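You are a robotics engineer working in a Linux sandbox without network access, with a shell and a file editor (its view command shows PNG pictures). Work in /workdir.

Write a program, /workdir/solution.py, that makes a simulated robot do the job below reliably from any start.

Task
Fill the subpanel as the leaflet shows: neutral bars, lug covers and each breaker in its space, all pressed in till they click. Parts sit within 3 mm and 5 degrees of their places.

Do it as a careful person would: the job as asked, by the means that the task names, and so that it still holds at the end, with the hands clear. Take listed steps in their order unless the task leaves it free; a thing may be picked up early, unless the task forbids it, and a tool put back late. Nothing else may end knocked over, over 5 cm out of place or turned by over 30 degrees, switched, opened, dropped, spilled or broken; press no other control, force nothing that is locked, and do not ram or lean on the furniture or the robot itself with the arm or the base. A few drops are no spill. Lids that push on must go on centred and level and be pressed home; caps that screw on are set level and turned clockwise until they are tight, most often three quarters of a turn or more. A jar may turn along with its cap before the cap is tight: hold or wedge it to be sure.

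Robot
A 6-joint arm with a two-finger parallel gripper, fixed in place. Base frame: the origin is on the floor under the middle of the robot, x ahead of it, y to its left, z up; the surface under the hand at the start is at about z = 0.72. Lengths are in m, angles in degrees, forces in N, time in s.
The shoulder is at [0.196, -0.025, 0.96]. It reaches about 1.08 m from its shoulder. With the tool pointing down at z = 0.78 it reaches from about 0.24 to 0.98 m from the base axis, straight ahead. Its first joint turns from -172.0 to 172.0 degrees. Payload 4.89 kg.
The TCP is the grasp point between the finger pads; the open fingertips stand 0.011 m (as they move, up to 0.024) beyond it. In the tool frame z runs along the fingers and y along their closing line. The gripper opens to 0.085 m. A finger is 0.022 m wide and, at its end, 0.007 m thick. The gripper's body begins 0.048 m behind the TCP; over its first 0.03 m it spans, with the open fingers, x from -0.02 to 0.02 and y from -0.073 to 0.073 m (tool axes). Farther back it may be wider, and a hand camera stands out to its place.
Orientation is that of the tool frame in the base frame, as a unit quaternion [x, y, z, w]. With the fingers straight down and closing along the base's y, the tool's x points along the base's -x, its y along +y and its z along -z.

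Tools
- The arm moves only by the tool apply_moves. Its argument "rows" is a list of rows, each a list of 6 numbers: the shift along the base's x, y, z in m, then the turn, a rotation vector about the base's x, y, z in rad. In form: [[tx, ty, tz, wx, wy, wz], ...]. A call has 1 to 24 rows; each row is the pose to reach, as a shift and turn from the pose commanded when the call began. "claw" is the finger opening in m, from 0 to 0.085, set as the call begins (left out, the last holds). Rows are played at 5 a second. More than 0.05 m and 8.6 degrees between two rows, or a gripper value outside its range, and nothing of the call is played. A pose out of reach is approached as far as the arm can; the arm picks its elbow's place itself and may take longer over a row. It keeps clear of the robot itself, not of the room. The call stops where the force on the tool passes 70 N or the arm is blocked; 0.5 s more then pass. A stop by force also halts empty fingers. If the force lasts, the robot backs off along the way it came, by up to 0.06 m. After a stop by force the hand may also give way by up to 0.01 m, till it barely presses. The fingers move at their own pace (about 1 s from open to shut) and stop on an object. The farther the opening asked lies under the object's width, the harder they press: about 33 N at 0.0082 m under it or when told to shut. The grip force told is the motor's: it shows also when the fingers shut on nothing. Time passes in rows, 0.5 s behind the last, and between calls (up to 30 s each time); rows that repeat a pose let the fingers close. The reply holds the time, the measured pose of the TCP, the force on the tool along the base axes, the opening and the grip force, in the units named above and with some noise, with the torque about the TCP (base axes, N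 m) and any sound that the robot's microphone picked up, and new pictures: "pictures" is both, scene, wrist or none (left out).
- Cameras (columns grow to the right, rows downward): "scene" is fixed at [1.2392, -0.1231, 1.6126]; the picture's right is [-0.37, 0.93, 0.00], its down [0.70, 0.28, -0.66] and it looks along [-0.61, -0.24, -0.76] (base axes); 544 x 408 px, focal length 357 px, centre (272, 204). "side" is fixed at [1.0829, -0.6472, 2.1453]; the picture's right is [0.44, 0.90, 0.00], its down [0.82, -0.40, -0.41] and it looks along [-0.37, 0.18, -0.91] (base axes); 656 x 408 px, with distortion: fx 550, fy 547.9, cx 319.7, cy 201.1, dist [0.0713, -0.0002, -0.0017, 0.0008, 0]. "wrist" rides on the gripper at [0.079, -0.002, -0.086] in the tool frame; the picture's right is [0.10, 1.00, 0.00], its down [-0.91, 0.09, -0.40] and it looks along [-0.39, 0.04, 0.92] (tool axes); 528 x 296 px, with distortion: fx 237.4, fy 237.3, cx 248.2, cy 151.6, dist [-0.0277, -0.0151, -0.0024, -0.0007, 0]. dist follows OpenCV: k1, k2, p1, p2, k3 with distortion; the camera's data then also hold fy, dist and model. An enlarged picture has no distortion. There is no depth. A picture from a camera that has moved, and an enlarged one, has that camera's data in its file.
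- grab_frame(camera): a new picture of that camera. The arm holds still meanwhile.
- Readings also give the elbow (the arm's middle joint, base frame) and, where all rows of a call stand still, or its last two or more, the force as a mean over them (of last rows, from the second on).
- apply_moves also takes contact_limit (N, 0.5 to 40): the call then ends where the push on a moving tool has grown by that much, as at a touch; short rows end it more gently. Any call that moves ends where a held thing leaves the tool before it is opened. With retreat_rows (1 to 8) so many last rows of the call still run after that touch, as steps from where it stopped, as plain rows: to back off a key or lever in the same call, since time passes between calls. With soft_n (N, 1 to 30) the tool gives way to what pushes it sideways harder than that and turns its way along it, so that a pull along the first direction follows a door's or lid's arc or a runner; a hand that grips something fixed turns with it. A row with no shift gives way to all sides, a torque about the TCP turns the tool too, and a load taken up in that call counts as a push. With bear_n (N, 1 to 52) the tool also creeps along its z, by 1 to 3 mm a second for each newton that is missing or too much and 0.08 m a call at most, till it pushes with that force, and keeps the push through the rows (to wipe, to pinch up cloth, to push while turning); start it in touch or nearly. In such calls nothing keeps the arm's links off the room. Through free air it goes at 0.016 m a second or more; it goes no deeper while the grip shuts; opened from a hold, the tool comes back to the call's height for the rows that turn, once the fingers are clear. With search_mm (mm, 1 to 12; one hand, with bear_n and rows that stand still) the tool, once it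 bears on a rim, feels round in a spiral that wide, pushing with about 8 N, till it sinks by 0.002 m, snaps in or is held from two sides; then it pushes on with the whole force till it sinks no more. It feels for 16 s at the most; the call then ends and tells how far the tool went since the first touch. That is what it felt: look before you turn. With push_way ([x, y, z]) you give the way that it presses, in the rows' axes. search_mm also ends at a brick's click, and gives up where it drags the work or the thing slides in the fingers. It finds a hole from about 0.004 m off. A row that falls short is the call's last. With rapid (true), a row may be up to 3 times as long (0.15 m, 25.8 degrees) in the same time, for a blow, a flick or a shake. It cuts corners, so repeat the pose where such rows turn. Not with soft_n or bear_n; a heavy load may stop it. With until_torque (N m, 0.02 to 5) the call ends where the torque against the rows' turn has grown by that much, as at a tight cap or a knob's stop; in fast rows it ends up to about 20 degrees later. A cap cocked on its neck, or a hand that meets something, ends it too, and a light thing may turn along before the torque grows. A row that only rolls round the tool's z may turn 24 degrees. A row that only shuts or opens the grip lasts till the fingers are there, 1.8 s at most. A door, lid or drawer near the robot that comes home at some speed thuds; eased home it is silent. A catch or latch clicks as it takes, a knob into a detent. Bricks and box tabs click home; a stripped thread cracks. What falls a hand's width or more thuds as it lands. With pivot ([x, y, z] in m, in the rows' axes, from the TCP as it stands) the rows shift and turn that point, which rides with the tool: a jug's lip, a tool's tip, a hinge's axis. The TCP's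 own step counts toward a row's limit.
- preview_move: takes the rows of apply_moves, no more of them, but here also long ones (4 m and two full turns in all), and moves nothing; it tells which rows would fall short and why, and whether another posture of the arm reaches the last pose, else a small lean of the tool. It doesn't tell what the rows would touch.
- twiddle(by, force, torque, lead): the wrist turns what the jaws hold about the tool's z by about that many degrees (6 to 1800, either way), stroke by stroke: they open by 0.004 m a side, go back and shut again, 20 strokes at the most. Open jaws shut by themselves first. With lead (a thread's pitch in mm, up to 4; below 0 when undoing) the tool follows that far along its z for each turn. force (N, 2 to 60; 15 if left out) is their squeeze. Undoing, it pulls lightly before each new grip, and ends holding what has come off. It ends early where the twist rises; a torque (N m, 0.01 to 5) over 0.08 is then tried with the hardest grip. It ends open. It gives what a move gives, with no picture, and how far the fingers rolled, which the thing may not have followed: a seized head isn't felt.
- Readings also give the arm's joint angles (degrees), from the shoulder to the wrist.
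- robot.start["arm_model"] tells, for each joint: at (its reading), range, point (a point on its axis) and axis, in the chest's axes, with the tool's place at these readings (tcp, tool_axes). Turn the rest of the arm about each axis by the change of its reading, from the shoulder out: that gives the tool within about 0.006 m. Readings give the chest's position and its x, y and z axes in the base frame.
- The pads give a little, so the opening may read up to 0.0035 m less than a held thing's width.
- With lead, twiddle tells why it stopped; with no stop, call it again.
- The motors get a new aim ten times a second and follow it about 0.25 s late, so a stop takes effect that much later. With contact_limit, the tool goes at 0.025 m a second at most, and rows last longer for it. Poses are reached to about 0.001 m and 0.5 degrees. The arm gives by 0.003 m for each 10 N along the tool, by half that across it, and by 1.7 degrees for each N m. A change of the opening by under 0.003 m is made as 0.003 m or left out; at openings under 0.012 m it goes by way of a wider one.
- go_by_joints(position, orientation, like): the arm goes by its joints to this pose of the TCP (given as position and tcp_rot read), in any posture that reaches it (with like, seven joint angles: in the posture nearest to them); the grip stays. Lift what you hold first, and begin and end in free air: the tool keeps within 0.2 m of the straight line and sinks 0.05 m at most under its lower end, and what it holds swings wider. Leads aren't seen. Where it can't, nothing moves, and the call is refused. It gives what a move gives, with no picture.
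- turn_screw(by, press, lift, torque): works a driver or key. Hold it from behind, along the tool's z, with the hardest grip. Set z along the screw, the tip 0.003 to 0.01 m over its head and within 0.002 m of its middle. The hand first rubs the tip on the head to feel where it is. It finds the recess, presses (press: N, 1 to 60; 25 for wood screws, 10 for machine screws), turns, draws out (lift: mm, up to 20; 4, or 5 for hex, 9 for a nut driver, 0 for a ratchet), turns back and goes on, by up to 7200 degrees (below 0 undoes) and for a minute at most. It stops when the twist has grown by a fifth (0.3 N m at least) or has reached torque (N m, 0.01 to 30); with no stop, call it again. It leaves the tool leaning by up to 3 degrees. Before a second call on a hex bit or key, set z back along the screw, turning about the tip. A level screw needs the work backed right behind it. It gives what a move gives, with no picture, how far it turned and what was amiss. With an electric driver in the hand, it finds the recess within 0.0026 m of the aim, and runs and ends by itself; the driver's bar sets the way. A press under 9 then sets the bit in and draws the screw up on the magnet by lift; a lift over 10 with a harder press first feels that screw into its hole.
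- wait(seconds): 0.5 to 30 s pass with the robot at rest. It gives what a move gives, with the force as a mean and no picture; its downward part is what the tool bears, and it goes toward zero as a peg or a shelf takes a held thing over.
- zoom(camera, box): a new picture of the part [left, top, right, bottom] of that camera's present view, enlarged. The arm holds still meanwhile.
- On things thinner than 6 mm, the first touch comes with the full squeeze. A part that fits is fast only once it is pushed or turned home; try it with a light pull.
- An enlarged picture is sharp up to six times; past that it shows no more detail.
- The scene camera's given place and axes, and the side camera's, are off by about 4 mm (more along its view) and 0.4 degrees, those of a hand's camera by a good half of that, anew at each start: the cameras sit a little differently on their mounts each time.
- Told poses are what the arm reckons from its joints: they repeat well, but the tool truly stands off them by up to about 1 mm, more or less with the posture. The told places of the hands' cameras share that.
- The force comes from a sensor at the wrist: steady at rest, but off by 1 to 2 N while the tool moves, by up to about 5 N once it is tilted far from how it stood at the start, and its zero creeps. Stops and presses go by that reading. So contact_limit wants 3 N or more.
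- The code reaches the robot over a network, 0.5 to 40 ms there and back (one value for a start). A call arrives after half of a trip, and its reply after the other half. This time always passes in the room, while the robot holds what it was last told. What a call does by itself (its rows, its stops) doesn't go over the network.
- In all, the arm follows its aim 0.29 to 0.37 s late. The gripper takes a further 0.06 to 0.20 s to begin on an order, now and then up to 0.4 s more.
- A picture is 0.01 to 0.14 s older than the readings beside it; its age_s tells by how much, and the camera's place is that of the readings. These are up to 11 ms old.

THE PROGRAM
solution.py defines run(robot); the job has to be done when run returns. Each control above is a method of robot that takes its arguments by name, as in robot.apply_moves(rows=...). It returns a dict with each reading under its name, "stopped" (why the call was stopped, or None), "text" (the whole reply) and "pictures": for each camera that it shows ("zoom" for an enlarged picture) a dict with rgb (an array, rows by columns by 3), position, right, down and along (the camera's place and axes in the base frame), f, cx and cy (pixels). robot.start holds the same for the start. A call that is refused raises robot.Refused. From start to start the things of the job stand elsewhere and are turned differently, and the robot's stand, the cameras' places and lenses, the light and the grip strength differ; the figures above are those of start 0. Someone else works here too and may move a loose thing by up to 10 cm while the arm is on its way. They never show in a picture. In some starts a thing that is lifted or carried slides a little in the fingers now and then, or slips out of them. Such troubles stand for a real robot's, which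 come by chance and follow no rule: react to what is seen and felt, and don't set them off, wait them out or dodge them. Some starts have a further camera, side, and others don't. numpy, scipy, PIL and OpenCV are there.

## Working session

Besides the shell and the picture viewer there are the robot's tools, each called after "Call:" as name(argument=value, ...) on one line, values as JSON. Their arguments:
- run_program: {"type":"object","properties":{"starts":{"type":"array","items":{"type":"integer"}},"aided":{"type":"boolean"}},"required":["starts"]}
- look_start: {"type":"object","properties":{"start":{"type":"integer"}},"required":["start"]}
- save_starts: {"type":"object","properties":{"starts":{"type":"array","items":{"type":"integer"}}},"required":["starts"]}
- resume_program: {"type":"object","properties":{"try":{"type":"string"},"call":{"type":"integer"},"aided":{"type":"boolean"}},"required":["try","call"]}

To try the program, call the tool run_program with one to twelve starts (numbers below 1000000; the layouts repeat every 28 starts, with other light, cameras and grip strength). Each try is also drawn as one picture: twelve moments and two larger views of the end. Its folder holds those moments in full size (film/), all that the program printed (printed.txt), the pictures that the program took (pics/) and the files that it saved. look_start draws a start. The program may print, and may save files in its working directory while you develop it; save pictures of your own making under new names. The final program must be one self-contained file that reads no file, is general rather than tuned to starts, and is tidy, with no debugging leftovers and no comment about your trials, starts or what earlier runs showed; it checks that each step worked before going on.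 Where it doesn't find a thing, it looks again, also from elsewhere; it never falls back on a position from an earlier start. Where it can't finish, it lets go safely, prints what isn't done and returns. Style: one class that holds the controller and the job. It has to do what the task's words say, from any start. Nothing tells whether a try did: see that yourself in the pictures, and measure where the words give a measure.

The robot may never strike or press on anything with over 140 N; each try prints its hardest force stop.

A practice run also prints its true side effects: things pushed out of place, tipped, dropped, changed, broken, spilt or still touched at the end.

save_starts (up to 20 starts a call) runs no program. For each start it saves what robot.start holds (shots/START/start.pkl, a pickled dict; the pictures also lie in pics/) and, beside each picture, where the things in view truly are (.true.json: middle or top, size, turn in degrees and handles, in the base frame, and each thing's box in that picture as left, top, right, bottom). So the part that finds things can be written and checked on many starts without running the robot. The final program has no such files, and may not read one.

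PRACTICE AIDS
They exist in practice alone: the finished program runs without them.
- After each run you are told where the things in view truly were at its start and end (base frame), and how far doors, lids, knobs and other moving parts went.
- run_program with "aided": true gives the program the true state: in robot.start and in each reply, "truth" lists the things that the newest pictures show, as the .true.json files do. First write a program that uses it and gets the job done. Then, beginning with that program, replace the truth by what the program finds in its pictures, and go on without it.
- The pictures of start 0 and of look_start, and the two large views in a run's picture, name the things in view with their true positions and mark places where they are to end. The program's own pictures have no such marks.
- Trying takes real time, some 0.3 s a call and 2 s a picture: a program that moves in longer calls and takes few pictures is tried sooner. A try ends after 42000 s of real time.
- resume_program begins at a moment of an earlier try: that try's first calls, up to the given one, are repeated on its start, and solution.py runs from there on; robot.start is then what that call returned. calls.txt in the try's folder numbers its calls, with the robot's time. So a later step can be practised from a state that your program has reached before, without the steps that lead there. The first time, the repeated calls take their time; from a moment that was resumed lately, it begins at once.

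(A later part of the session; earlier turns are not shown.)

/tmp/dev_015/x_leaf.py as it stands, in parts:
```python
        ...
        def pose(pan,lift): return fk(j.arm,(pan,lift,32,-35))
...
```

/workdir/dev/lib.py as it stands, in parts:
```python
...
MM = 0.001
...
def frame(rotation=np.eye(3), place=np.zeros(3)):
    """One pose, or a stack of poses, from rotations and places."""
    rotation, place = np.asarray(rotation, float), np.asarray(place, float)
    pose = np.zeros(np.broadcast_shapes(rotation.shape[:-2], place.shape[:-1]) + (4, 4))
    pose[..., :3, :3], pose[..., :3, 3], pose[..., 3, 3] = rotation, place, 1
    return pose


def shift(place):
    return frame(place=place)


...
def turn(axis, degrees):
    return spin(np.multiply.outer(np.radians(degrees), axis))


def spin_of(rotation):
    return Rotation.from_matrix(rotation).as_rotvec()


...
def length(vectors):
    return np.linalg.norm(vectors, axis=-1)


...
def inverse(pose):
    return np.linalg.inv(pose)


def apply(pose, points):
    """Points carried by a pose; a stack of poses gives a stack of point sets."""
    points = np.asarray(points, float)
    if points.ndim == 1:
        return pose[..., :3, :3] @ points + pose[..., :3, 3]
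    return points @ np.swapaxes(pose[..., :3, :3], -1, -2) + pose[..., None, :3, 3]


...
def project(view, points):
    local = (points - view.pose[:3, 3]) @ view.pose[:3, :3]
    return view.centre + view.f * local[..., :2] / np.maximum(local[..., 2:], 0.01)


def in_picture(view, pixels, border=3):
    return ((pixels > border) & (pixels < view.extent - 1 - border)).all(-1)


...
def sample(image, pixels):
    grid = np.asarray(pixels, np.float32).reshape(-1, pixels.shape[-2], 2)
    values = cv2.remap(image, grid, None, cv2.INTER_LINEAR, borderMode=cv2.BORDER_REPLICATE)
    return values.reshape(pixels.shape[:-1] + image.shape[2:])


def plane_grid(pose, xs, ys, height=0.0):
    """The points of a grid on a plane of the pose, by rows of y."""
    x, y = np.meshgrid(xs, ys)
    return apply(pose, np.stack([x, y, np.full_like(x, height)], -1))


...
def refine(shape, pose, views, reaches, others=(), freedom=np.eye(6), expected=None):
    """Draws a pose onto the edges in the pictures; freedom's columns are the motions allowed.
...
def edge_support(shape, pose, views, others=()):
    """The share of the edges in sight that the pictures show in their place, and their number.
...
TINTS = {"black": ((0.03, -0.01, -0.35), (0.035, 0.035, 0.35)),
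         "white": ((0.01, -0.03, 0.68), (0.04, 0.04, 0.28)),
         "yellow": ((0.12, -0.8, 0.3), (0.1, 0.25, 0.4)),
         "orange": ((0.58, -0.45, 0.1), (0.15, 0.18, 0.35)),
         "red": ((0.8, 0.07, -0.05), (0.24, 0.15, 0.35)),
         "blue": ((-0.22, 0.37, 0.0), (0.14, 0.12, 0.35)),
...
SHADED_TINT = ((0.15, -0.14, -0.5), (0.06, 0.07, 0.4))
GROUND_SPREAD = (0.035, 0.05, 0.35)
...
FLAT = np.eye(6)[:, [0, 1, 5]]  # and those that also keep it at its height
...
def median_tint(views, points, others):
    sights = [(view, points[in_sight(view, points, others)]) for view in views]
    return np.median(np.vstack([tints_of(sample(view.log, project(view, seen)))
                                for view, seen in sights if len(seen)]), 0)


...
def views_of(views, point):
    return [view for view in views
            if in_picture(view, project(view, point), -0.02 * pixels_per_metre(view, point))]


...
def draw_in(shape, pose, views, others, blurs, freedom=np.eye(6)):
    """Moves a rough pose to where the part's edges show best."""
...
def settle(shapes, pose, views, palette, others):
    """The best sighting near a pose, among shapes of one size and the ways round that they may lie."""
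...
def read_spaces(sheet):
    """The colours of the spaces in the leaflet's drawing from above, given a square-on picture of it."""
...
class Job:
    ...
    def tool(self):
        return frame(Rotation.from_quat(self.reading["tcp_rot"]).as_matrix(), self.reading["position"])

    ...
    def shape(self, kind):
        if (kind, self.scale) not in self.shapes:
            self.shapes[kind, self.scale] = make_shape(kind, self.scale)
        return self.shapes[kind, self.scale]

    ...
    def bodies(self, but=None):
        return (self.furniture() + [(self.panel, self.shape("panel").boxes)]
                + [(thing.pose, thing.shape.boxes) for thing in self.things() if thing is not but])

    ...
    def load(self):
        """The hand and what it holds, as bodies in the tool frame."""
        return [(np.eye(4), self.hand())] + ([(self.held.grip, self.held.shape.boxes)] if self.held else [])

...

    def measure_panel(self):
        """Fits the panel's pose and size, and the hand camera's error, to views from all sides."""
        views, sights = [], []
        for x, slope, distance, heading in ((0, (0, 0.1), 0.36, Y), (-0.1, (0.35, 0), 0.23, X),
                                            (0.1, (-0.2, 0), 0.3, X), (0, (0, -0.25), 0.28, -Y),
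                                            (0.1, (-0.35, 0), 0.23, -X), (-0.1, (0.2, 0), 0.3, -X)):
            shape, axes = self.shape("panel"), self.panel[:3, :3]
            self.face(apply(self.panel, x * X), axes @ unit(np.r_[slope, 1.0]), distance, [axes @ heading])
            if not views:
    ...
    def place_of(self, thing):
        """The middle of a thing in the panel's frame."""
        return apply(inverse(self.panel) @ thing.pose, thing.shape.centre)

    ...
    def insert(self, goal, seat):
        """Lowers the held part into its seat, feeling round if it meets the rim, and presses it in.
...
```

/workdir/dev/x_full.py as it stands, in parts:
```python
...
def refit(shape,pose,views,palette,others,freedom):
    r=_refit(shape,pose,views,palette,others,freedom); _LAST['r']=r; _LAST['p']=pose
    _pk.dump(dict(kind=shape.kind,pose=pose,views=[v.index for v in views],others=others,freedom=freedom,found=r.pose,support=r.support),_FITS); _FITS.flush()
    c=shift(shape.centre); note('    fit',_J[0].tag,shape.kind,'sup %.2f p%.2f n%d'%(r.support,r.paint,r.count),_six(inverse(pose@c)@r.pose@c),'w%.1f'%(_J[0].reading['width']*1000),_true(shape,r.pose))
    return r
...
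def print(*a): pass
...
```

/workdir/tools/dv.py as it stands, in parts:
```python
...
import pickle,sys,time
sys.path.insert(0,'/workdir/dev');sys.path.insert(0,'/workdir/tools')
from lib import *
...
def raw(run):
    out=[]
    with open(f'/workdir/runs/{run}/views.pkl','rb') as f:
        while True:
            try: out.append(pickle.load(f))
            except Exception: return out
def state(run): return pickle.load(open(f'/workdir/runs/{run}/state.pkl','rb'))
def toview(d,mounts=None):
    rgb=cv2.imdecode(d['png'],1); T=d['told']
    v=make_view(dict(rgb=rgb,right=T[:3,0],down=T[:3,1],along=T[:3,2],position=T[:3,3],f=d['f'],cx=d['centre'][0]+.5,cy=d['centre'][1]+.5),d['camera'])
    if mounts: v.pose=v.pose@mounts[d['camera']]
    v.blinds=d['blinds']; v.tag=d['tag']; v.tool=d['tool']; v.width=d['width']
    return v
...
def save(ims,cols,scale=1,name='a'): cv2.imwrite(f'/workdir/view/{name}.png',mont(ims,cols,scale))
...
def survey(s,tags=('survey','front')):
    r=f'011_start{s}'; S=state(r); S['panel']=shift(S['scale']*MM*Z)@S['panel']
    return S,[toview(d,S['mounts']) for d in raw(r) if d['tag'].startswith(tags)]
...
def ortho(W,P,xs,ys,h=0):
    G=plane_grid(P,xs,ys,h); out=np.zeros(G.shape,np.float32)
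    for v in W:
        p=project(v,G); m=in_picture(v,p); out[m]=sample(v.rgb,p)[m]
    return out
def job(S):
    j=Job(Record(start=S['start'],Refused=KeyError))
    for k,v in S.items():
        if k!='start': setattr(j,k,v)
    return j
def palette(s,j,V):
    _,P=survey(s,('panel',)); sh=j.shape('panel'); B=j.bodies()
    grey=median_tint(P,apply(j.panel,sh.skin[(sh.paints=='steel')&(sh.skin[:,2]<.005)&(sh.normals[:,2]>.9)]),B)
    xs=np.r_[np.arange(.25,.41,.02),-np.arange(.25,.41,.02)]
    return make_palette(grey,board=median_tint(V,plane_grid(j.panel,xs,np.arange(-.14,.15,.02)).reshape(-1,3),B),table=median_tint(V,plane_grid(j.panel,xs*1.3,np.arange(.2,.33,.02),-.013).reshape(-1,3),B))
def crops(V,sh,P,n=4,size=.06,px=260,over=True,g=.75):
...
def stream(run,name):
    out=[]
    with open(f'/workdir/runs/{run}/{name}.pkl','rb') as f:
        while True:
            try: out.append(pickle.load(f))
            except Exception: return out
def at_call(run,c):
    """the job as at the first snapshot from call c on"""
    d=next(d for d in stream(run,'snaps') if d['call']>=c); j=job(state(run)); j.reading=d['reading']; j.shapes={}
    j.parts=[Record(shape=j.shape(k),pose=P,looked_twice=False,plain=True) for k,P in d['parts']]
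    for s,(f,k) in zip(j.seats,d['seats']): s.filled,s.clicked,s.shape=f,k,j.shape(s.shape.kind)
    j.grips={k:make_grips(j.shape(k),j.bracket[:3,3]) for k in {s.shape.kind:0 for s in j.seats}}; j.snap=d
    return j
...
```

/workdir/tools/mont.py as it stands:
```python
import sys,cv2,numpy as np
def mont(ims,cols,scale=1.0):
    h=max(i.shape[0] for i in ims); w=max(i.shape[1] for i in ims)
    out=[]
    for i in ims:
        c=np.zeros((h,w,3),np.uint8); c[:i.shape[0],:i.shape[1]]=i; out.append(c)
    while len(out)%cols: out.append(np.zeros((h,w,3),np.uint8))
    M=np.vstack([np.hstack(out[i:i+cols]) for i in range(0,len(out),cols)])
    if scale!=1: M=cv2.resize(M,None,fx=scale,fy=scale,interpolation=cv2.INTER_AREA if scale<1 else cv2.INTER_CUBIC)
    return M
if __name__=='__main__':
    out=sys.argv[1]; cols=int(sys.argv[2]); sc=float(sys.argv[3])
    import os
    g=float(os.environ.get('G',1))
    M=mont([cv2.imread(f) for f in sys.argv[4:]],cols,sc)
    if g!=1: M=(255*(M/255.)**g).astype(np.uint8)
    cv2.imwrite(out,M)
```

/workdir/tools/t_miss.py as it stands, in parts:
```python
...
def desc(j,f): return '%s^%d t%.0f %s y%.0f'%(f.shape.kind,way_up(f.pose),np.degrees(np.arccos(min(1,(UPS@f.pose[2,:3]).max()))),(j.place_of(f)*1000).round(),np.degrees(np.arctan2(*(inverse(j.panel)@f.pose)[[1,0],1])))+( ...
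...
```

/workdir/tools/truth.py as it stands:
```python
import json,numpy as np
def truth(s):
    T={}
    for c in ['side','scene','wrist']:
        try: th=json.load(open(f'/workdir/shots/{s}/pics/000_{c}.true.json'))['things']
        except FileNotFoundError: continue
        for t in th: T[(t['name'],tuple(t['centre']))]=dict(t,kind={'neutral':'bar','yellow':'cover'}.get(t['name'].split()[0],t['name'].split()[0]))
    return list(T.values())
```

View /workdir/runs/022_start60/film.png

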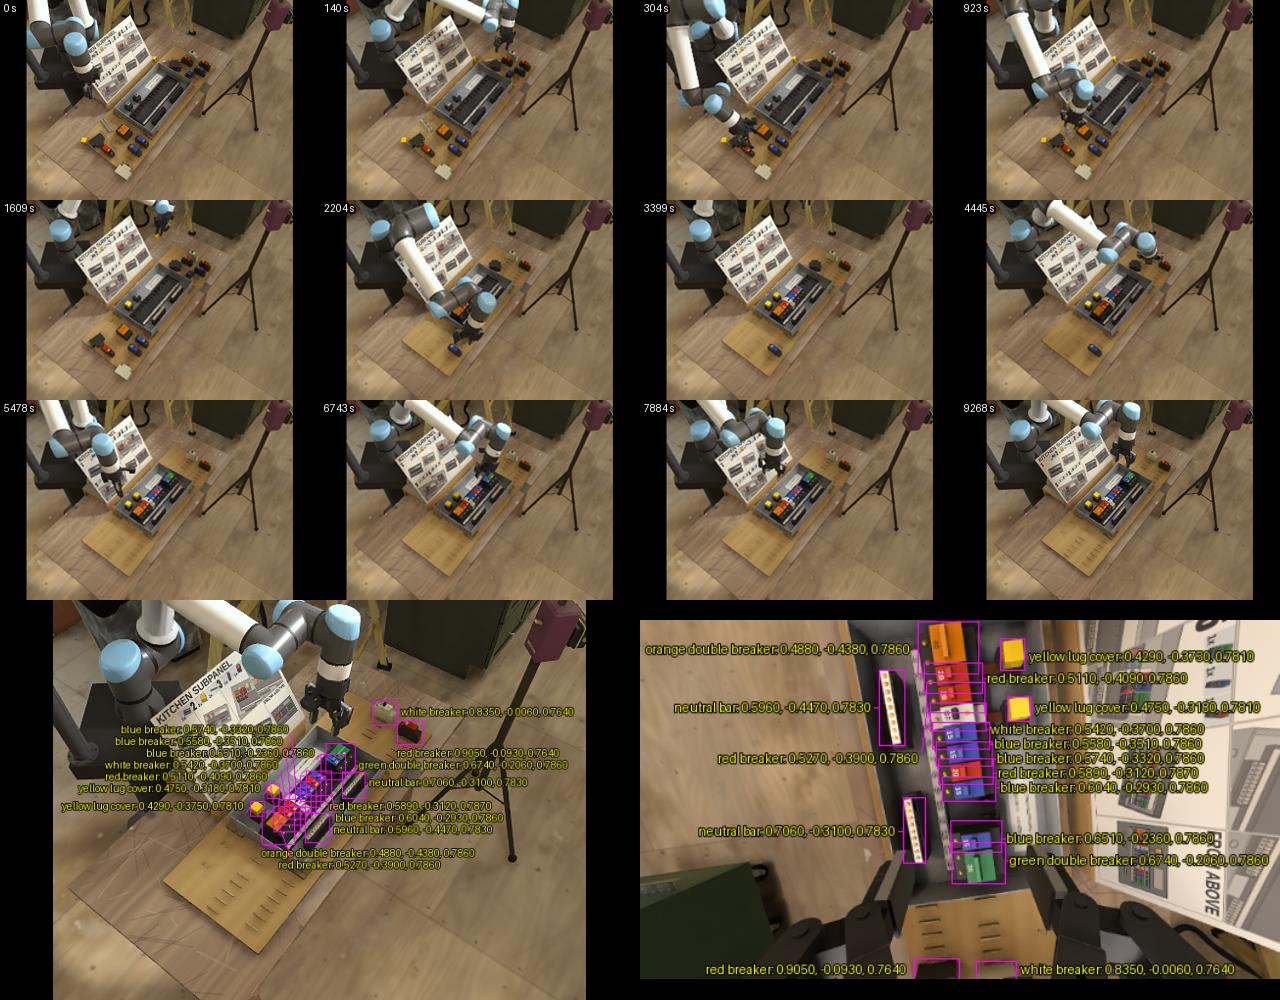

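```bash
cd /workdir && grep -E ' fit |scale' runs/022_start60/log.txt | cut -d']' -f2- | head -14 | cut -c1-150; cat > /tmp/t.py <<'EOF'
import sys; sys.path.insert(0,'/workdir/tools')
from dv import *
import glob
def first(run,n):
    out=[]
    with open(f'/workdir/runs/{run}/views.pkl','rb') as f:
        for _ in range(n): out.append(pickle.load(f))
    return out
for r in sorted(glob.glob('/workdir/runs/022_*')):
    r=r.split('/')[-1]; S=state(r); m=S['mounts']['wrist']; R=first(r,60); j=job(S)
    V=[toview(d,S['mounts']) for d in R if d['tag']=='measure_panel']
    v=V[3]; g=v.rgb.mean(2); n=g-cv2.GaussianBlur(g,(0,0),1.5)
    sup=[float(x) for x in re.findall(r'approach \w+ sup (\S+)',open(f'/workdir/runs/{r}/log.txt').read())]
    print(r,'%.3f'%S['scale'],m[:3,3]*1000,np.degrees(spin_of(m[:3,:3])),'sup %.2f'%edge_support(j.shape('panel'),j.panel,V)[0],'noise %.1f'%(1.48*np.median(abs(n))),'grey',S['grey'],'appr %.2f'%np.median(sup))
EOF
python3 /tmp/t.py
```

```text
 scale 0.975 bbccorrwbbrbwrbg
     fit approach bar sup 0.72 p0.85 n214 (0.3 -0.0 0.3|0.0 0.1 0.0) w37.6 true [-0.3  1.   0.3]
     fit approach bar sup 0.85 p0.63 n185 (-0.3 0.0 -0.0|-0.0 -0.0 0.0) w23.6 true [-0.1 -0.4  0.4]
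     fit measure_grip bar sup 0.77 p0.50 n140 (0.0 -0.3 -0.4|0.0 0.1 -0.1) w11.6 true [-1.  -0.   0.5]
     fit measure_grip bar sup 0.73 p0.67 n140 (-0.3 0.4 0.6|0.0 0.1 -0.0) w11.6 true [-0.1  0.1 -0.3]
     fit measure_grip bar sup 0.71 p0.67 n140 (-0.0 0.3 0.2|0.0 -0.1 0.0) w11.6 true [-0.3 -0.3 -0.2]
     fit approach bar sup 0.74 p0.86 n214 (0.4 -0.0 0.2|0.0 -0.0 0.0) w24.0 true [-1.1  1.1  0.9]
     fit measure_grip bar sup 0.85 p0.57 n159 (-0.1 1.2 -0.1|-0.0 0.0 0.2) w17.6 true [0.1 0.4 0.9]
     fit measure_grip bar sup 0.86 p0.80 n154 (0.1 -0.8 0.2|-0.0 0.1 0.1) w17.6 true [-0.7  1.5 -0. ]
     fit approach bar sup 0.55 p0.69 n115 (-0.0 0.7 0.3|0.3 0.0 -0.0) w31.2 true [ 0.   0.1 -0.7]
     fit measure_grip bar sup 0.65 p0.42 n133 (0.3 -0.0 -1.0|-0.0 0.1 0.0) w11.6 true [-0.8 -0.1  1. ]
     fit measure_grip bar sup 0.72 p0.44 n134 (0.0 -0.1 -0.1|-0.0 -0.3 0.0) w11.6 true [-0.1 -0.3  1.5]
     fit measure_grip bar sup 0.78 p0.41 n134 (-0.1 0.0 0.0|0.0 -0.1 -0.0) w11.6 true [0.1 0.8 0.8]
     fit approach cover sup 0.89 p0.99 n136 (0.5 -0.1 0.0|-0.0 0.0 -0.0) w46.4 true [0.9 0.5 0.1]
022_start56 0.965 [ 1.38  0.17 -1.28] [ 0.12  0.11 -0.02] sup 0.69 noise 2.2 grey [-0.02  0.01  4.6 ] appr 0.78
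022_start57 0.997 [-0.91  1.55  1.05] [0.15 0.24 0.04] sup 0.72 noise 2.9 grey [ 0.06 -0.08  4.61] appr 0.81
022_start60 0.975 [ 0.43  2.27 -1.72] [0.04 0.25 0.08] sup 0.61 noise 2.1 grey [ 0.05 -0.06  4.66] appr 0.74
022_start62 0.989 [-0.02  1.58 -0.58] [ 0.1  -0.05 -0.01] sup 0.60 noise 1.0 grey [ 0.09 -0.03  4.78] appr 0.77
022_start64 0.935 [-0.96 -0.88  1.54] [ 0.04 -0.12 -0.03] sup 0.74 noise 2.6 grey [ 0.03 -0.04  4.63] appr 0.80
022_start65 0.941 [-0.34  4.55 -2.14] [ 0.04  0.07 -0.17] sup 0.62 noise 2.3 grey [0.03 0.   4.55] appr 0.80
022_start66 0.988 [-0.25  0.1  -3.44] [ 0.04 -0.13  0.22] sup 0.72 noise 1.3 grey [0.07 0.03 4.86] appr 0.81
022_start67 0.957 [-1.47  2.04 -0.81] [ 0.05 -0.12 -0.06] sup 0.70 noise 1.7 grey [ 0.01 -0.03  4.66] appr 0.78
022_start69 0.953 [-0.09  0.44  0.38] [ 0.03 -0.23  0.08] sup 0.71 noise 1.5 grey [ 0.02 -0.1   4.48] appr 0.81
022_start77 0.935 [ 1.55  2.35 -0.35] [ 0.02 -0.08  0.07] sup 0.71 noise 2.2 grey [ 0.05 -0.03  4.69] appr 0.82
```

```bash
cd /workdir && cat >> tools/dv.py <<'EOF'
def some(run,a,b):
    out=[]
    with open(f'/workdir/runs/{run}/views.pkl','rb') as f:
        for i in range(b):
            d=pickle.load(f)
            if i>=a: out.append(d)
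    return out
EOF
python3 tools/lg.py 022_start60 0 210 | cut -c1-100; cat > /tmp/t.py <<'EOF'
import sys; sys.path.insert(0,'/workdir/tools')
from dv import *
from t_miss import desc
run='022_start60'; R=some(run,0,100); j=at_call(run,0)
print([(t,[i for i,_ in g]) and (t,) for t,g in itertools.groupby(enumerate(R),lambda d:d[1]['tag'])])
print(' '.join('%d:%s@%d'%(i,d['tag'][:2],d['call']) for i,d in enumerate(R) if i>20 and d['tag']!=R[i-1]['tag']))
for d in stream(run,'snaps')[:22]:
    print(d['call'],d['view'],[(k[:2],(apply(P,j.shape(k).centre)-c).round(4)*1000) for k,P in d['parts'] for c in ([.905,-.093,.764],[.835,-.005,.764]) if length(apply(P,j.shape(k).centre)-c)<.03],len(d['parts']))
EOF
python3 /tmp/t.py | sed 's/array//g'
```

```text
39/22 scale 0.975 bbccorrwbbrbwrbg
76/49 inspect 7 parts of 16 gr^0@27,4 co^3@25,20
85/52 inspect 7 parts of 16 gr^0@27,4 co^3@25,20
91/55 inspect 7 parts of 16 gr^0@27,4 co^3@25,20
98/58 inspect 7 parts of 16 gr^0@27,4 co^3@25,20
104/61 inspect 7 parts of 16 gr^0@27,4 co^3@25,20
135/82 inspect 15 parts of 16 gr^0@27,4 co^3@25,20 ba^1@-29,11 re^0@-39,8 wh^0@-42,-13
141/85 inspect 15 parts of 16 gr^0@27,4 co^3@25,20 ba^1@-29,11 re^0@-39,8 wh^0@-42,-13
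147/88 inspect 15 parts of 16 gr^0@27,4 co^3@25,20 ba^1@-29,11 re^0@-39,8 wh^0@-42,-13
153/91 inspect 15 parts of 16 gr^0@27,4 co^3@25,20 ba^1@-29,11 re^0@-39,8 wh^0@-42,-13
159/94 inspect 15 parts of 16 gr^0@27,4 co^3@25,20 ba^1@-29,11 re^0@-39,8 wh^0@-42,-13
167/98 survey 15 parts of 16 gr^0@27,4 co^3@25,20 ba^1@-29,11 re^0@-39,8 wh^0@-42,-13
179/106 search 15 parts of 16 gr^0@27,4 co^3@25,20 ba^1@-29,11 re^0@-39,8 wh^0@-42,-13
193/116 search 15 parts of 16 gr^0@27,4 co^3@25,20 ba^1@-29,11 re^0@-39,8 wh^0@-42,-13
209/128 search 15 parts of 16 gr^0@27,4 co^3@25,20 ba^1@-29,11 re^0@-39,8 wh^0@-42,-13
[('',), ('measure_panel',), ('measure_leaflet',), ('read_leaflet',), ('survey',), ('inspect',), ('survey',), ('inspect',), ('survey',), ('search',)]
21:re@39 22:su@41 46:in@72 61:su@107 79:in@131 94:su@161 98:se@169
70 46 [('re', ([-1.3, -0.4, -0.8]))] 7
76 49 [('re', ([-1.3, -0.4, -0.8]))] 7
76 49 [('re', ([-1.3, -0.4, -0.8]))] 7
85 52 [('re', ([-1.3, -0.4, -0.8]))] 7
85 52 [('re', ([-1.3, -0.4, -0.8]))] 7
91 55 [('re', ([-0.9, -0.4, -1.4]))] 7
91 55 [('re', ([-0.9, -0.4, -1.4]))] 7
98 58 [('re', ([-0.9, -0.4, -1.4]))] 7
98 58 [('re', ([-0.9, -0.4, -1.4]))] 7
104 61 [('re', ([-0.9, -0.4, -1.4]))] 7
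129 79 [('re', ([-0.9, -0.4, -1.4]))] 15
135 82 [('re', ([-0.9, -0.4, -1.4]))] 15
135 82 [('re', ([-0.9, -0.4, -1.4]))] 15
141 85 [('re', ([-0.9, -0.4, -1.4]))] 15
141 85 [('re', ([-0.9, -0.4, -1.4]))] 15
147 88 [('re', ([-0.9, -0.4, -1.4]))] 15
147 88 [('re', ([-0.9, -0.4, -1.4]))] 15
153 91 [('re', ([-0.9, -0.4, -1.4]))] 15
153 91 [('re', ([-0.9, -0.4, -1.4]))] 15
159 94 [('re', ([-0.9, -0.4, -1.4]))] 15
167 98 [('re', ([-0.9, -0.4, -1.4]))] 15
167 98 [('re', ([-0.9, -0.4, -1.4]))] 15
```

```bash
cd /workdir && cat > /tmp/t.py <<'EOF'
import sys; sys.path.insert(0,'/workdir/tools')
from dv import *
from t_miss import desc
run='022_start60'; R=some(run,0,128); j=at_call(run,0)
ims=[]
for kind,c in (('red',[.905,-.093,.764]),('white',[.835,-.005,.764])):
    sh=j.shape(kind); P=frame(turn(Z,-129),c)@shift(-sh.centre)
    j.parts=[p for p in j.parts if length(apply(p.pose,p.shape.centre)-c)>.02]; B=j.bodies()
    V=views_of([toview(d,j.mounts) for d in R[22:46]],np.array(c))
    f=settle([sh],P,V,j.palette,B); print(desc(j,f),(apply(f.pose,sh.centre)-c)*1000)
    for v in V:
        if in_picture(v,project(v,np.array(c)),20):
            Q=refine(sh,draw_in(sh,P,[v],B,(3,1.5),FLAT),[v],(2,1,1),B,FLAT)
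            print('  ',(apply(inverse(j.panel),v.pose[:3,3])*1000).round(),'yaw',np.degrees(np.arctan2(v.tool[1,0],v.tool[0,0])).round(),'%.2f'%edge_support(sh,f.pose,[v],B)[0],'own %.2f'%edge_support(sh,Q,[v],B)[0],(Q-P)[:3,3]@v.pose[:3,:3]*1000)
    ims+=crops(V,sh,f.pose,4,.06,260)
save(ims,4)
EOF
python3 /tmp/t.py | sed 's/array//g'
```

```text
red^2 t0 [ 381. -109.   33.] y-90 sup0.65 paint0.31 n956 [-1.13 -0.49 -0.49]
   [398. -69. 392.] yaw 0.0 0.74 own 0.74 [0.37 1.36 0.22]
   [276. -19. 368.] yaw 139.0 0.61 own 0.58 [-0.9  -0.28 -0.43]
   [276. -19. 368.] yaw 139.0 0.64 own 0.62 [-0.95 -0.4  -0.48]
   [453.  69. 361.] yaw 147.0 0.63 own 0.61 [-1.01 -0.94 -0.36]
white^2 t0 [405.  -0.  32.] y-90 sup0.70 paint0.07 n1425 [-1.06 -1.1  -0.83]
   [398. -69. 392.] yaw 0.0 0.78 own 0.77 [1.11 0.88 0.16]
   [276. -19. 368.] yaw 139.0 0.76 own 0.73 [-1.69  0.35 -0.58]
   [276. -19. 368.] yaw 139.0 0.75 own 0.75 [-1.73  0.41 -0.58]
   [453.  69. 361.] yaw 147.0 0.77 own 0.77 [-1.45 -0.5  -0.03]
   [453.  69. 361.] yaw 147.0 0.74 own 0.75 [-1.51 -0.46  0.  ]
   [275. 242. 367.] yaw 139.0 0.47 own 0.55 [-2.01 -1.2  -1.11]
   [275. 242. 367.] yaw 139.0 0.52 own 0.54 [-1.92 -1.02 -1.03]
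```

View /workdir/view/a.png

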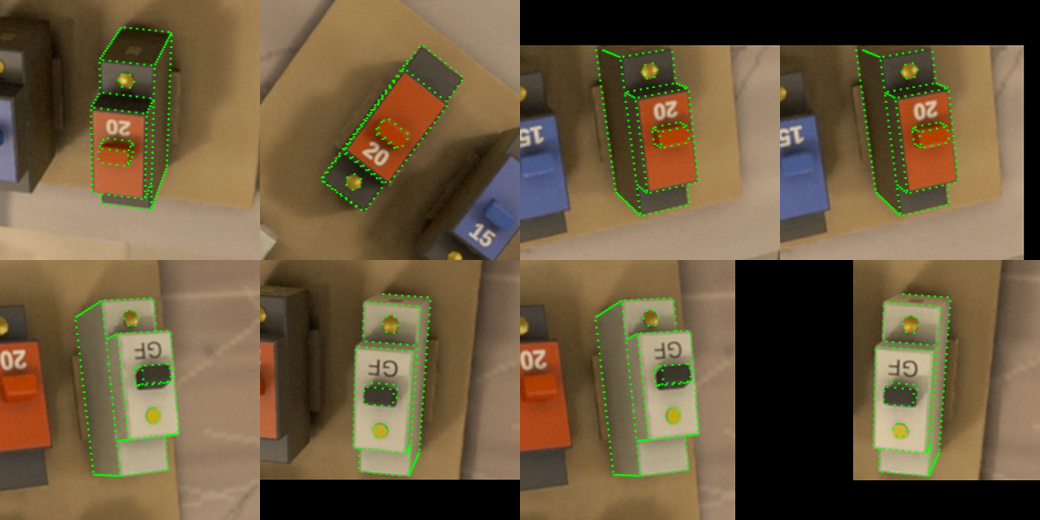

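```bash
cd /workdir && cat > /tmp/t.py <<'EOF'
import sys; sys.path.insert(0,'/workdir/tools')
from dv import *
run='022_start60'; R=some(run,0,98); j=at_call(run,160); g=j.grey
V=[toview(d,j.mounts) for d in R[22:46]+R[61:79]]
print({k:np.array(j.palette[k][0])-g for k in('board','table')})
sh=j.shape('white'); j.parts.append(Record(shape=sh,pose=frame(turn(Z,-129),[.834,-.006,.763])@shift(-sh.centre)))
for p in j.parts:
    sh=p.shape; W=views_of(V,apply(p.pose,sh.centre))
    print(sh.kind,(j.place_of(p)[:2]*100).round(),*[(m,median_tint(W,apply(p.pose,sh.skin[s]),j.bodies(p))-g) for m in sh.main_paints if (s:=(sh.paints==m)&(sh.normals@p.pose[2,:3]>.6)).any()])
B=j.bodies()
for y in (-.16,.06,.16):
    print(y,*[median_tint(V,plane_grid(j.panel,x+np.array([-.004,0,.004]),y+np.array([-.002,0,.002])).reshape(-1,3),B)-g for x in (-.43,-.33,-.23,.23,.33,.43)])
sh=j.shape('panel')
for s in (-1,1):
    pts=apply(j.panel,sh.skin[(sh.paints=='steel')&(sh.skin[:,2]<.005)&(sh.normals[:,2]>0)&(s*sh.skin[:,0]>0)]); print('grey',median_tint(V,pts,B)-g,median_tint([toview(d,j.mounts) for d in R if d['tag']=='measure_panel'],pts,B)-g)
xs=np.arange(-.6,.6,.0012); ys=np.arange(-.22,.36,.0012)
save([ortho([toview(d,j.mounts) for d in R[4:8]]+V[::-1],j.panel,xs,ys[::-1])[...,::-1].astype(np.uint8)],1)
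EOF
python3 /tmp/t.py | sed 's/array//g; s/np.str_//g'
```

```text
{'board': ([ 0.16, -0.35,  0.37], dtype=float32), 'table': ([ 0.11, -0.16,  0.47], dtype=float32)}
green [27.  5.] ('black', ([ 0.03, -0.05, -0.28], dtype=float32)) ('green', ([-0.53, -0.37, -0.14], dtype=float32))
bar [30. 10.] ('steel', ([ 0.  , -0.05,  0.88], dtype=float32))
red [35. -0.] ('black', ([ 0.03, -0.08, -0.47], dtype=float32)) ('red', ([ 0.85, -0.6 , -0.32], dtype=float32))
cover [26. 20.] ('yellow', ([ 0.1 , -1.07,  0.48], dtype=float32))
red [ 38. -11.] ('black', ([ 0.05, -0.11, -0.43], dtype=float32)) ('red', ([ 0.77, -0.57, -0.23], dtype=float32))
blue [26. -7.] ('black', ([ 0.04, -0.09, -0.35], dtype=float32)) ('blue', ([-0.12,  0.4 ,  0.07], dtype=float32))
blue [ 32. -11.] ('black', ([ 0.04, -0.1 , -0.37], dtype=float32)) ('blue', ([-0.12,  0.39,  0.  ], dtype=float32))
cover [-43.  15.] ('yellow', ([ 0.11, -1.04,  0.48], dtype=float32))
red [-40.  -0.] ('black', ([ 0.04, -0.07, -0.36], dtype=float32)) ('red', ([ 0.8 , -0.53, -0.09], dtype=float32))
bar [-29.  11.] ('steel', ([-0.01,  0.  ,  0.91], dtype=float32))
red [-39.   8.] ('black', ([ 0.03, -0.06, -0.12], dtype=float32)) ('red', ([ 0.75, -0.44, -0.14], dtype=float32))
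orange [-28.  -0.] ('black', ([ 0.02, -0.04, -0.23], dtype=float32)) ('orange', ([ 0.46, -1.19,  0.06], dtype=float32))
blue [-26. -11.] ('black', ([ 0.03, -0.03, -0.16], dtype=float32)) ('blue', ([-0.16,  0.47,  0.23], dtype=float32))
white [-43. -13.] ('white', ([ 0.03, -0.13,  0.69], dtype=float32))
blue [-32. -11.] ('black', ([ 0.04, -0.06, -0.15], dtype=float32)) ('blue', ([-0.14,  0.45,  0.2 ], dtype=float32))
white [40. -0.] ('white', ([ 0.04, -0.17,  0.42], dtype=float32))Traceback (most recent call last):
  File "/tmp/t.py", line 12, in <module>
    print(y,*[median_tint(V,plane_grid(j.panel,x+np.array([-.004,0,.004]),y+np.array([-.002,0,.002])).reshape(-1,3),B)-g for x in (-.43,-.33,-.23,.23,.33,.43)])
              ~~~~~~~~~~~^^^^^^^^^^^^^^^^^^^^^^^^^^^^^^^^^^^^^^^^^^^^^^^^^^^^^^^^^^^^^^^^^^^^^^^^^^^^^^^^^^^^^^^^^^^^^
  File "/workdir/dev/lib.py", line 570, in median_tint
    return np.median(np.vstack([tints_of(sample(view.log, project(view, seen)))
                     ~~~~~~~~~^^^^^^^^^^^^^^^^^^^^^^^^^^^^^^^^^^^^^^^^^^^^^^^^^
                                for view, seen in sights if len(seen)]), 0)
                                ^^^^^^^^^^^^^^^^^^^^^^^^^^^^^^^^^^^^^^^
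    return _nx.concatenate(arrs, 0, dtype=dtype, casting=casting)
           ~~~~~~~~~~~~~~~^^^^^^^^^^^^^^^^^^^^^^^^^^^^^^^^^^^^^^^
ValueError: need at least one array to concatenate
```

View /workdir/view/a.png

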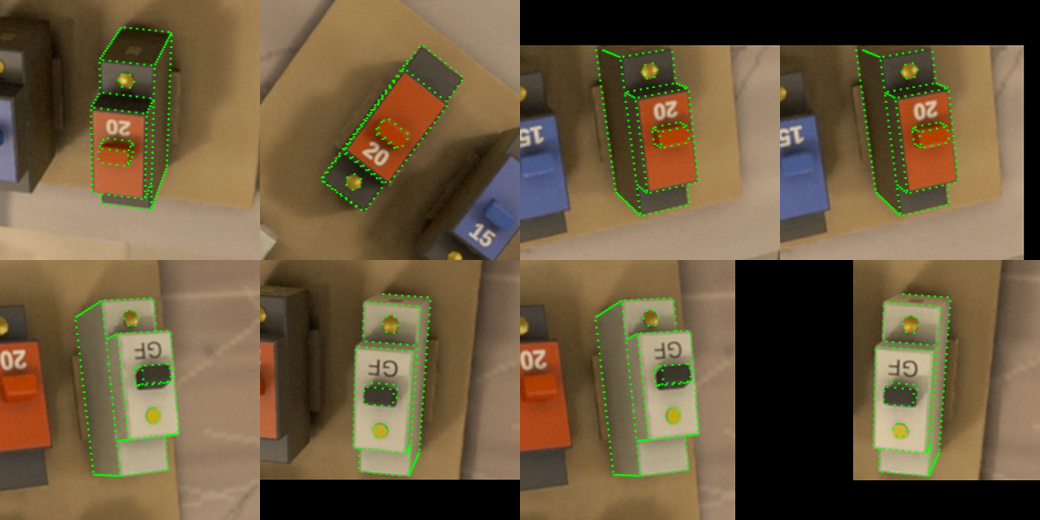

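```bash
cd /workdir && cat > tools/t_tint.py <<'EOF'
"""tints of the loose parts, the panel and the leaflet in recorded runs -> tools/tints.pkl"""
import sys; sys.path.insert(0,'/workdir/tools')
from dv import *
import glob,os,lib
out={}
G=pickle.load(open('/workdir/tools/gt.pkl','rb'))
def head(run):
    R=[]
    with open(f'/workdir/runs/{run}/views.pkl','rb') as f:
        for i in range(100):
            try: R.append(pickle.load(f))
            except Exception: break
    return R
for r in sorted(glob.glob('/workdir/runs/01[158]_*')+glob.glob('/workdir/runs/02[1-9]_*')):
    run=r.split('/')[-1]; s=int(run.split('start')[1])
    if not os.path.exists(r+'/state.pkl'): continue
    R=head(run)
    if run[:3]=='011':
        S,V=survey(s); j=job(S); j.shapes={}; j.parts=[Record(shape=j.shape(g[0]),pose=g[1]) for g in G[s]]; j.seats=[]; PV=survey(s,('panel',))[1]
    else:
        d=max(stream(run,'snaps')[:30],key=lambda d:len(d['parts'])); j=job(state(run)); j.shapes={}; j.seats=[]
        j.parts=[Record(shape=j.shape(k),pose=P) for k,P in d['parts']]
        V=[toview(d,j.mounts) for d in R if d['tag']=='survey']; PV=[toview(d,j.mounts) for d in R if d['tag']=='measure_panel']
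    sh=j.shape('panel'); B=j.bodies(); up=sh.normals[:,2]>0
    g=median_tint(PV,apply(j.panel,sh.skin[(sh.paints=='steel')&(sh.skin[:,2]<.005)&up]),B); T={'grey':[g]}
    for m in('black','white'): T['p'+m]=[median_tint(PV,apply(j.panel,sh.skin[(sh.paints==m)&up]),B)-g]
    xs=np.arange(.25,.41,.02)
    T['board']=[median_tint(V,plane_grid(j.panel,k*xs,np.arange(-.14,.15,.02)).reshape(-1,3),B)-g for k in(1,-1)]
    T['table']=[median_tint(V,plane_grid(j.panel,k*xs*1.3,np.arange(.2,.33,.02),-.01).reshape(-1,3),B)-g for k in(1,-1)]
    for p in j.parts:
        sh=p.shape; W=views_of(V,apply(p.pose,sh.centre))
        for m in sh.main_paints:
            if (k:=(sh.paints==m)&(sh.normals@p.pose[2,:3]>.6)).any() and W:
                try: T.setdefault(m,[]).append(median_tint(W,apply(p.pose,sh.skin[k]),j.bodies(p))-g)
                except ValueError: pass
    L=[toview(d,j.mounts) for d in R if d['tag']=='read_leaflet']
    if L and j.leaflet is not None:
        grid=plane_grid(j.leaflet,np.arange(80,220,.25)*MM,np.arange(12,116,.25)*MM); got=[]
        def tr(fr,ev,arg):
            if fr.f_code.co_name!='read_spaces': return None
            if ev=='return' and 'tints' in fr.f_locals: got.append(fr.f_locals['tints'])
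            return tr
        sys.settrace(tr); names=read_spaces(sample(L[-1].log,project(L[-1],grid))); sys.settrace(None)
        for n,t in zip(names,got[0]): T.setdefault('l'+str(n),[]).append(t)
    out[s]=T
pickle.dump(out,open('/workdir/tools/tints.pkl','wb'))
EOF
python3 tools/t_tint.py; cat > /tmp/t.py <<'EOF'
import pickle,numpy as np
D=pickle.load(open('/workdir/tools/tints.pkl','rb'))
K=['red','orange','yellow','green','blue','board','table','lred','lorange','lgreen','lblue']
print('  ',*['%-8s'%k for k in K],'| black white steel pblack pwhite')
for s,T in D.items():
    m={k:np.median(v,0) for k,v in T.items()}
    print('%2d'%s,*['%4d/%-3d'%(np.degrees(np.arctan2(m[k][1],m[k][0])),100*np.hypot(*m[k][:2])) if k in m else '-' for k in K],'|',*['%d,%d,%d'%tuple(np.rint(100*m[k])) for k in('black','white','steel','pblack','pwhite')])
EOF
python3 /tmp/t.py | sed -E 's/ +/ /g'
```

```text
 red orange yellow green blue board table lred lorange lgreen lblue | black white steel pblack pwhite
12 -8/64 -50/67 -80/89 -140/65 121/48 -55/39 -69/27 - - - - | 3,-2,-40 2,-4,68 1,-1,71 2,-1,-30 1,-4,73
15 8/91 -43/67 -76/67 -132/88 128/50 -45/38 -72/24 - - - - | 6,-2,-17 6,-6,82 1,0,84 2,-1,-29 1,-3,72
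21 10/86 -37/74 -93/62 -135/88 131/54 -61/32 -72/32 - - - - | 4,-1,-25 3,-6,67 -5,0,79 2,0,-26 1,-3,72
23 3/88 -45/87 -78/62 -137/86 121/46 -56/31 -48/24 7/72 -29/58 -137/58 122/42 | 3,-1,-32 3,-3,56 -1,1,78 2,-2,-29 1,-4,72
24 16/112 -27/87 -77/85 -132/98 129/50 -42/26 -43/26 - - - - | 7,0,-35 7,-2,64 1,2,73 2,-2,-32 1,-4,70
27 8/76 -27/62 -73/75 -135/69 122/32 -48/30 -73/42 -7/59 -39/57 -142/46 110/37 | 3,0,-30 3,-3,80 2,-3,86 2,0,-26 2,-4,71
 4 -2/70 -47/48 -96/55 -139/62 118/39 -61/42 -60/28 - - - - | 2,0,-33 0,-3,54 -4,1,62 2,-1,-30 -6,2,66
 5 -14/64 -54/76 -84/100 -146/60 111/43 -61/37 -58/17 - - - - | 3,-1,-18 1,-4,82 2,1,92 2,-1,-24 0,-4,72
 8 -4/70 -50/75 -79/94 -140/74 119/49 -54/28 -42/23 - - - - | 2,-1,-39 1,-4,55 2,-2,43 2,-1,-26 2,-5,75
 9 16/91 -24/71 -82/130 -131/65 129/42 -51/35 -18/24 - - - - | 4,0,-17 6,-5,63 0,-2,80 2,-1,-27 2,-4,71
18 -4/75 -47/82 -83/83 -139/70 123/50 -40/24 -17/19 9/82 -26/67 -136/67 124/46 | 4,-3,-27 1,-4,74 1,-2,75 2,-1,-26 0,-4,76
 7 9/85 -30/81 -77/84 -133/93 123/41 -51/37 -54/23 -10/71 -46/73 -142/59 111/45 | 5,-4,-34 5,-6,55 2,-3,74 2,-1,-30 2,-3,71
33 4/82 -41/81 -81/73 -135/82 125/47 -65/37 -64/40 12/74 -20/57 -135/60 125/41 | 4,-2,-16 3,-5,81 -2,-2,72 2,-1,-24 0,-3,71
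37 7/80 -35/66 -74/80 -134/59 125/38 -36/27 -71/37 16/75 -12/56 -133/58 129/39 | 2,-1,-25 5,-6,54 2,-1,80 1,0,-23 3,-3,77
40 7/82 -39/78 -85/79 -135/88 125/54 -60/33 -33/29 4/63 -27/53 -137/49 118/36 | 5,1,-28 5,-3,69 1,-1,80 2,-1,-29 1,-5,71
30 -23/89 -63/88 -78/73 -143/81 113/48 -41/25 -52/22 10/77 -23/62 -135/63 122/43 | 3,-6,-40 1,-8,58 -1,-3,56 2,-1,-29 0,-3,71
53 7/68 -42/48 -89/101 -138/74 127/48 -67/40 -73/27 -12/62 -46/60 -144/49 108/41 | 1,1,-21 0,1,75 -2,-2,68 2,-1,-27 0,-4,69
61 -3/70 -47/71 -87/68 -141/64 118/41 -43/28 -73/26 -11/55 -44/53 -144/44 110/37 | 4,-2,-14 -5,-3,77 -10,-1,80 2,-1,-27 0,-1,70
56 3/78 -35/64 -74/77 -138/69 116/33 -60/43 -48/28 10/79 -21/65 -133/63 124/42 | 5,-2,-12 3,-5,78 2,-3,82 2,-1,-26 0,-2,76
57 -9/74 -54/81 -76/75 -139/78 118/44 -38/31 -47/33 13/72 -18/55 -135/57 125/39 | 5,-4,-15 3,-7,85 2,-2,79 2,0,-27 1,-4,73
60 -35/96 -68/127 -84/106 -145/64 107/44 -63/38 -52/20 3/67 -30/58 -138/54 116/39 | 4,-7,-38 3,-14,68 0,-3,89 2,0,-28 0,-3,70
62 -15/69 -53/76 -82/68 -143/62 114/43 -45/27 -69/35 3/65 -29/56 -137/54 119/38 | 2,-4,-22 3,-9,59 -3,-5,75 2,0,-31 1,-2,70
64 -31/94 -68/116 -81/70 -146/90 113/60 -39/28 -20/24 1/73 -36/64 -139/62 118/45 | 4,-7,-27 4,-12,70 6,-3,50 2,-1,-24 0,-2,73
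65 10/72 -30/56 -83/107 -134/58 123/35 -34/25 -26/18 9/71 -22/58 -135/57 125/39 | 3,-1,-6 6,-4,79 0,-2,85 2,-1,-24 2,-3,73
66 12/85 -30/75 -85/66 -133/86 132/53 -39/26 -30/18 12/62 -17/48 -134/50 124/35 | 3,-2,-40 4,-3,41 -1,-3,59 1,-1,-34 1,-2,67
67 11/86 -34/67 -84/120 -131/89 131/52 -54/32 -65/38 8/65 -22/53 -135/52 122/36 | 6,-2,-28 6,-5,64 2,-5,71 2,-1,-28 1,-3,75
69 8/89 -34/76 -81/116 -136/78 120/38 -61/35 -41/21 0/77 -37/71 -140/61 115/46 | 6,-1,-8 7,-8,73 2,-7,93 2,-1,-26 0,-5,74
77 -22/84 -63/117 -90/93 -148/78 115/58 -51/35 -54/24 11/73 -21/56 -132/61 125/40 | 3,-3,-26 4,-8,65 -3,0,82 2,-1,-26 1,-2,71
```

```bash
cd /workdir && cat > /tmp/t.py <<'EOF'
import sys; sys.path.insert(0,'/workdir/tools')
from dv import *
import lib
D=pickle.load(open('/workdir/tools/tints.pkl','rb'))
for k in [*TINTS,'steel']:
    A=np.vstack([T[k] for T in D.values() if k in T]); print(k,len(A),A.mean(0),A.std(0),A.min(0),A.max(0))
NEW={"black": ((0.04, -0.03, -0.3), (0.035, 0.045, 0.35)),
         "white": ((0.02, -0.05, 0.66), (0.045, 0.06, 0.28)),
         "yellow": ((0.1, -0.88, 0.35), (0.1, 0.28, 0.4)),
         "orange": ((0.55, -0.6, 0.1), (0.15, 0.3, 0.35)),
         "red": ((0.8, -0.03, -0.05), (0.24, 0.25, 0.35)),
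         "blue": ((-0.22, 0.37, 0.0), (0.14, 0.12, 0.35)),
         "green": ((-0.52, -0.47, -0.1), (0.2, 0.2, 0.4))}
def shares(t,P,T,w):
    pal=dict(P,shade=SHADED_TINT,board=(T['board'][0],GROUND_SPREAD),table=(T['table'][0],GROUND_SPREAD))
    o={n:(1+np.square((t-np.array(c))/s).sum(1)/8)**-5.5/np.prod(s)*(w if n in P else 1) for n,(c,s) in pal.items()}; S=sum(o.values()); o={n:v/S for n,v in o.items()}
    return dict(o,steel=o['white']+.55*o['black'],red=o['red']+(1 if P is NEW else .5)*o['orange'],orange=o['orange']+(1 if P is NEW else .5)*o['red'])
for P,w in((TINTS,1),(NEW,1),(NEW,2),(NEW,4)):
    line=[]
    for k in [*TINTS,'steel']:
        A=np.vstack([T[k] for T in D.values() if k in T]); s=np.hstack([shares(A,P,T,w)[k] for T in D.values()])
        g=np.hstack([shares(np.array(T['board']+T['table']),P,T,w)[k] for T in D.values()])
        line.append('%s %.2f/%.1f%%/%.2f'%(k[:3],s.min(),100*(s<.45).mean(),g.max()))
    print(w,*line)
EOF
python3 /tmp/t.py
```

```text
black 281 [ 0.04 -0.02 -0.26] [0.02 0.02 0.14] [-0.   -0.11 -0.68] [0.08 0.03 0.13]
white 55 [ 0.03 -0.05  0.68] [0.03 0.03 0.13] [-0.1  -0.14  0.31] [0.08 0.01 0.9 ]
yellow 56 [ 0.11 -0.84  0.42] [0.08 0.2  0.14] [-0.06 -1.43 -0.11] [ 0.25 -0.49  0.62]
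orange 28 [ 0.53 -0.54  0.23] [0.1  0.23 0.13] [ 0.33 -1.19 -0.02] [ 0.78 -0.28  0.55]
red 112 [ 0.79 -0.01  0.02] [0.14 0.22 0.17] [ 0.39 -0.68 -0.4 ] [1.19 0.37 0.37]
blue 112 [-0.24  0.39  0.09] [0.09 0.08 0.17] [-0.49  0.06 -0.64] [0.05 0.61 0.4 ]
green 28 [-0.56 -0.51  0.03] [0.08 0.1  0.15] [-0.76 -0.73 -0.15] [-0.41 -0.34  0.28]
steel 56 [-0.   -0.02  0.75] [0.03 0.03 0.15] [-0.1  -0.08  0.18] [0.08 0.03 0.96]
1 bla 0.17/1.1%/0.00 whi 0.35/0.3%/0.01 yel 0.77/0.0%/0.03 ora 0.15/8.0%/0.00 red 0.50/0.0%/0.00 blu 0.00/0.9%/0.00 gre 1.00/0.0%/0.00 ste 0.53/0.0%/0.01
1 bla 0.57/0.0%/0.01 whi 0.52/0.0%/0.06 yel 0.76/0.0%/0.02 ora 0.12/0.9%/0.00 red 0.92/0.0%/0.00 blu 0.01/0.9%/0.00 gre 1.00/0.0%/0.00 ste 0.56/0.0%/0.06
2 bla 0.72/0.0%/0.01 whi 0.55/0.0%/0.11 yel 0.76/0.0%/0.04 ora 0.21/0.6%/0.01 red 0.95/0.0%/0.01 blu 0.01/0.9%/0.00 gre 1.00/0.0%/0.00 ste 0.65/0.0%/0.12
4 bla 0.79/0.0%/0.02 whi 0.56/0.0%/0.20 yel 0.76/0.0%/0.07 ora 0.34/0.1%/0.02 red 0.97/0.0%/0.02 blu 0.01/0.9%/0.00 gre 1.00/0.0%/0.00 ste 0.67/0.0%/0.21
```

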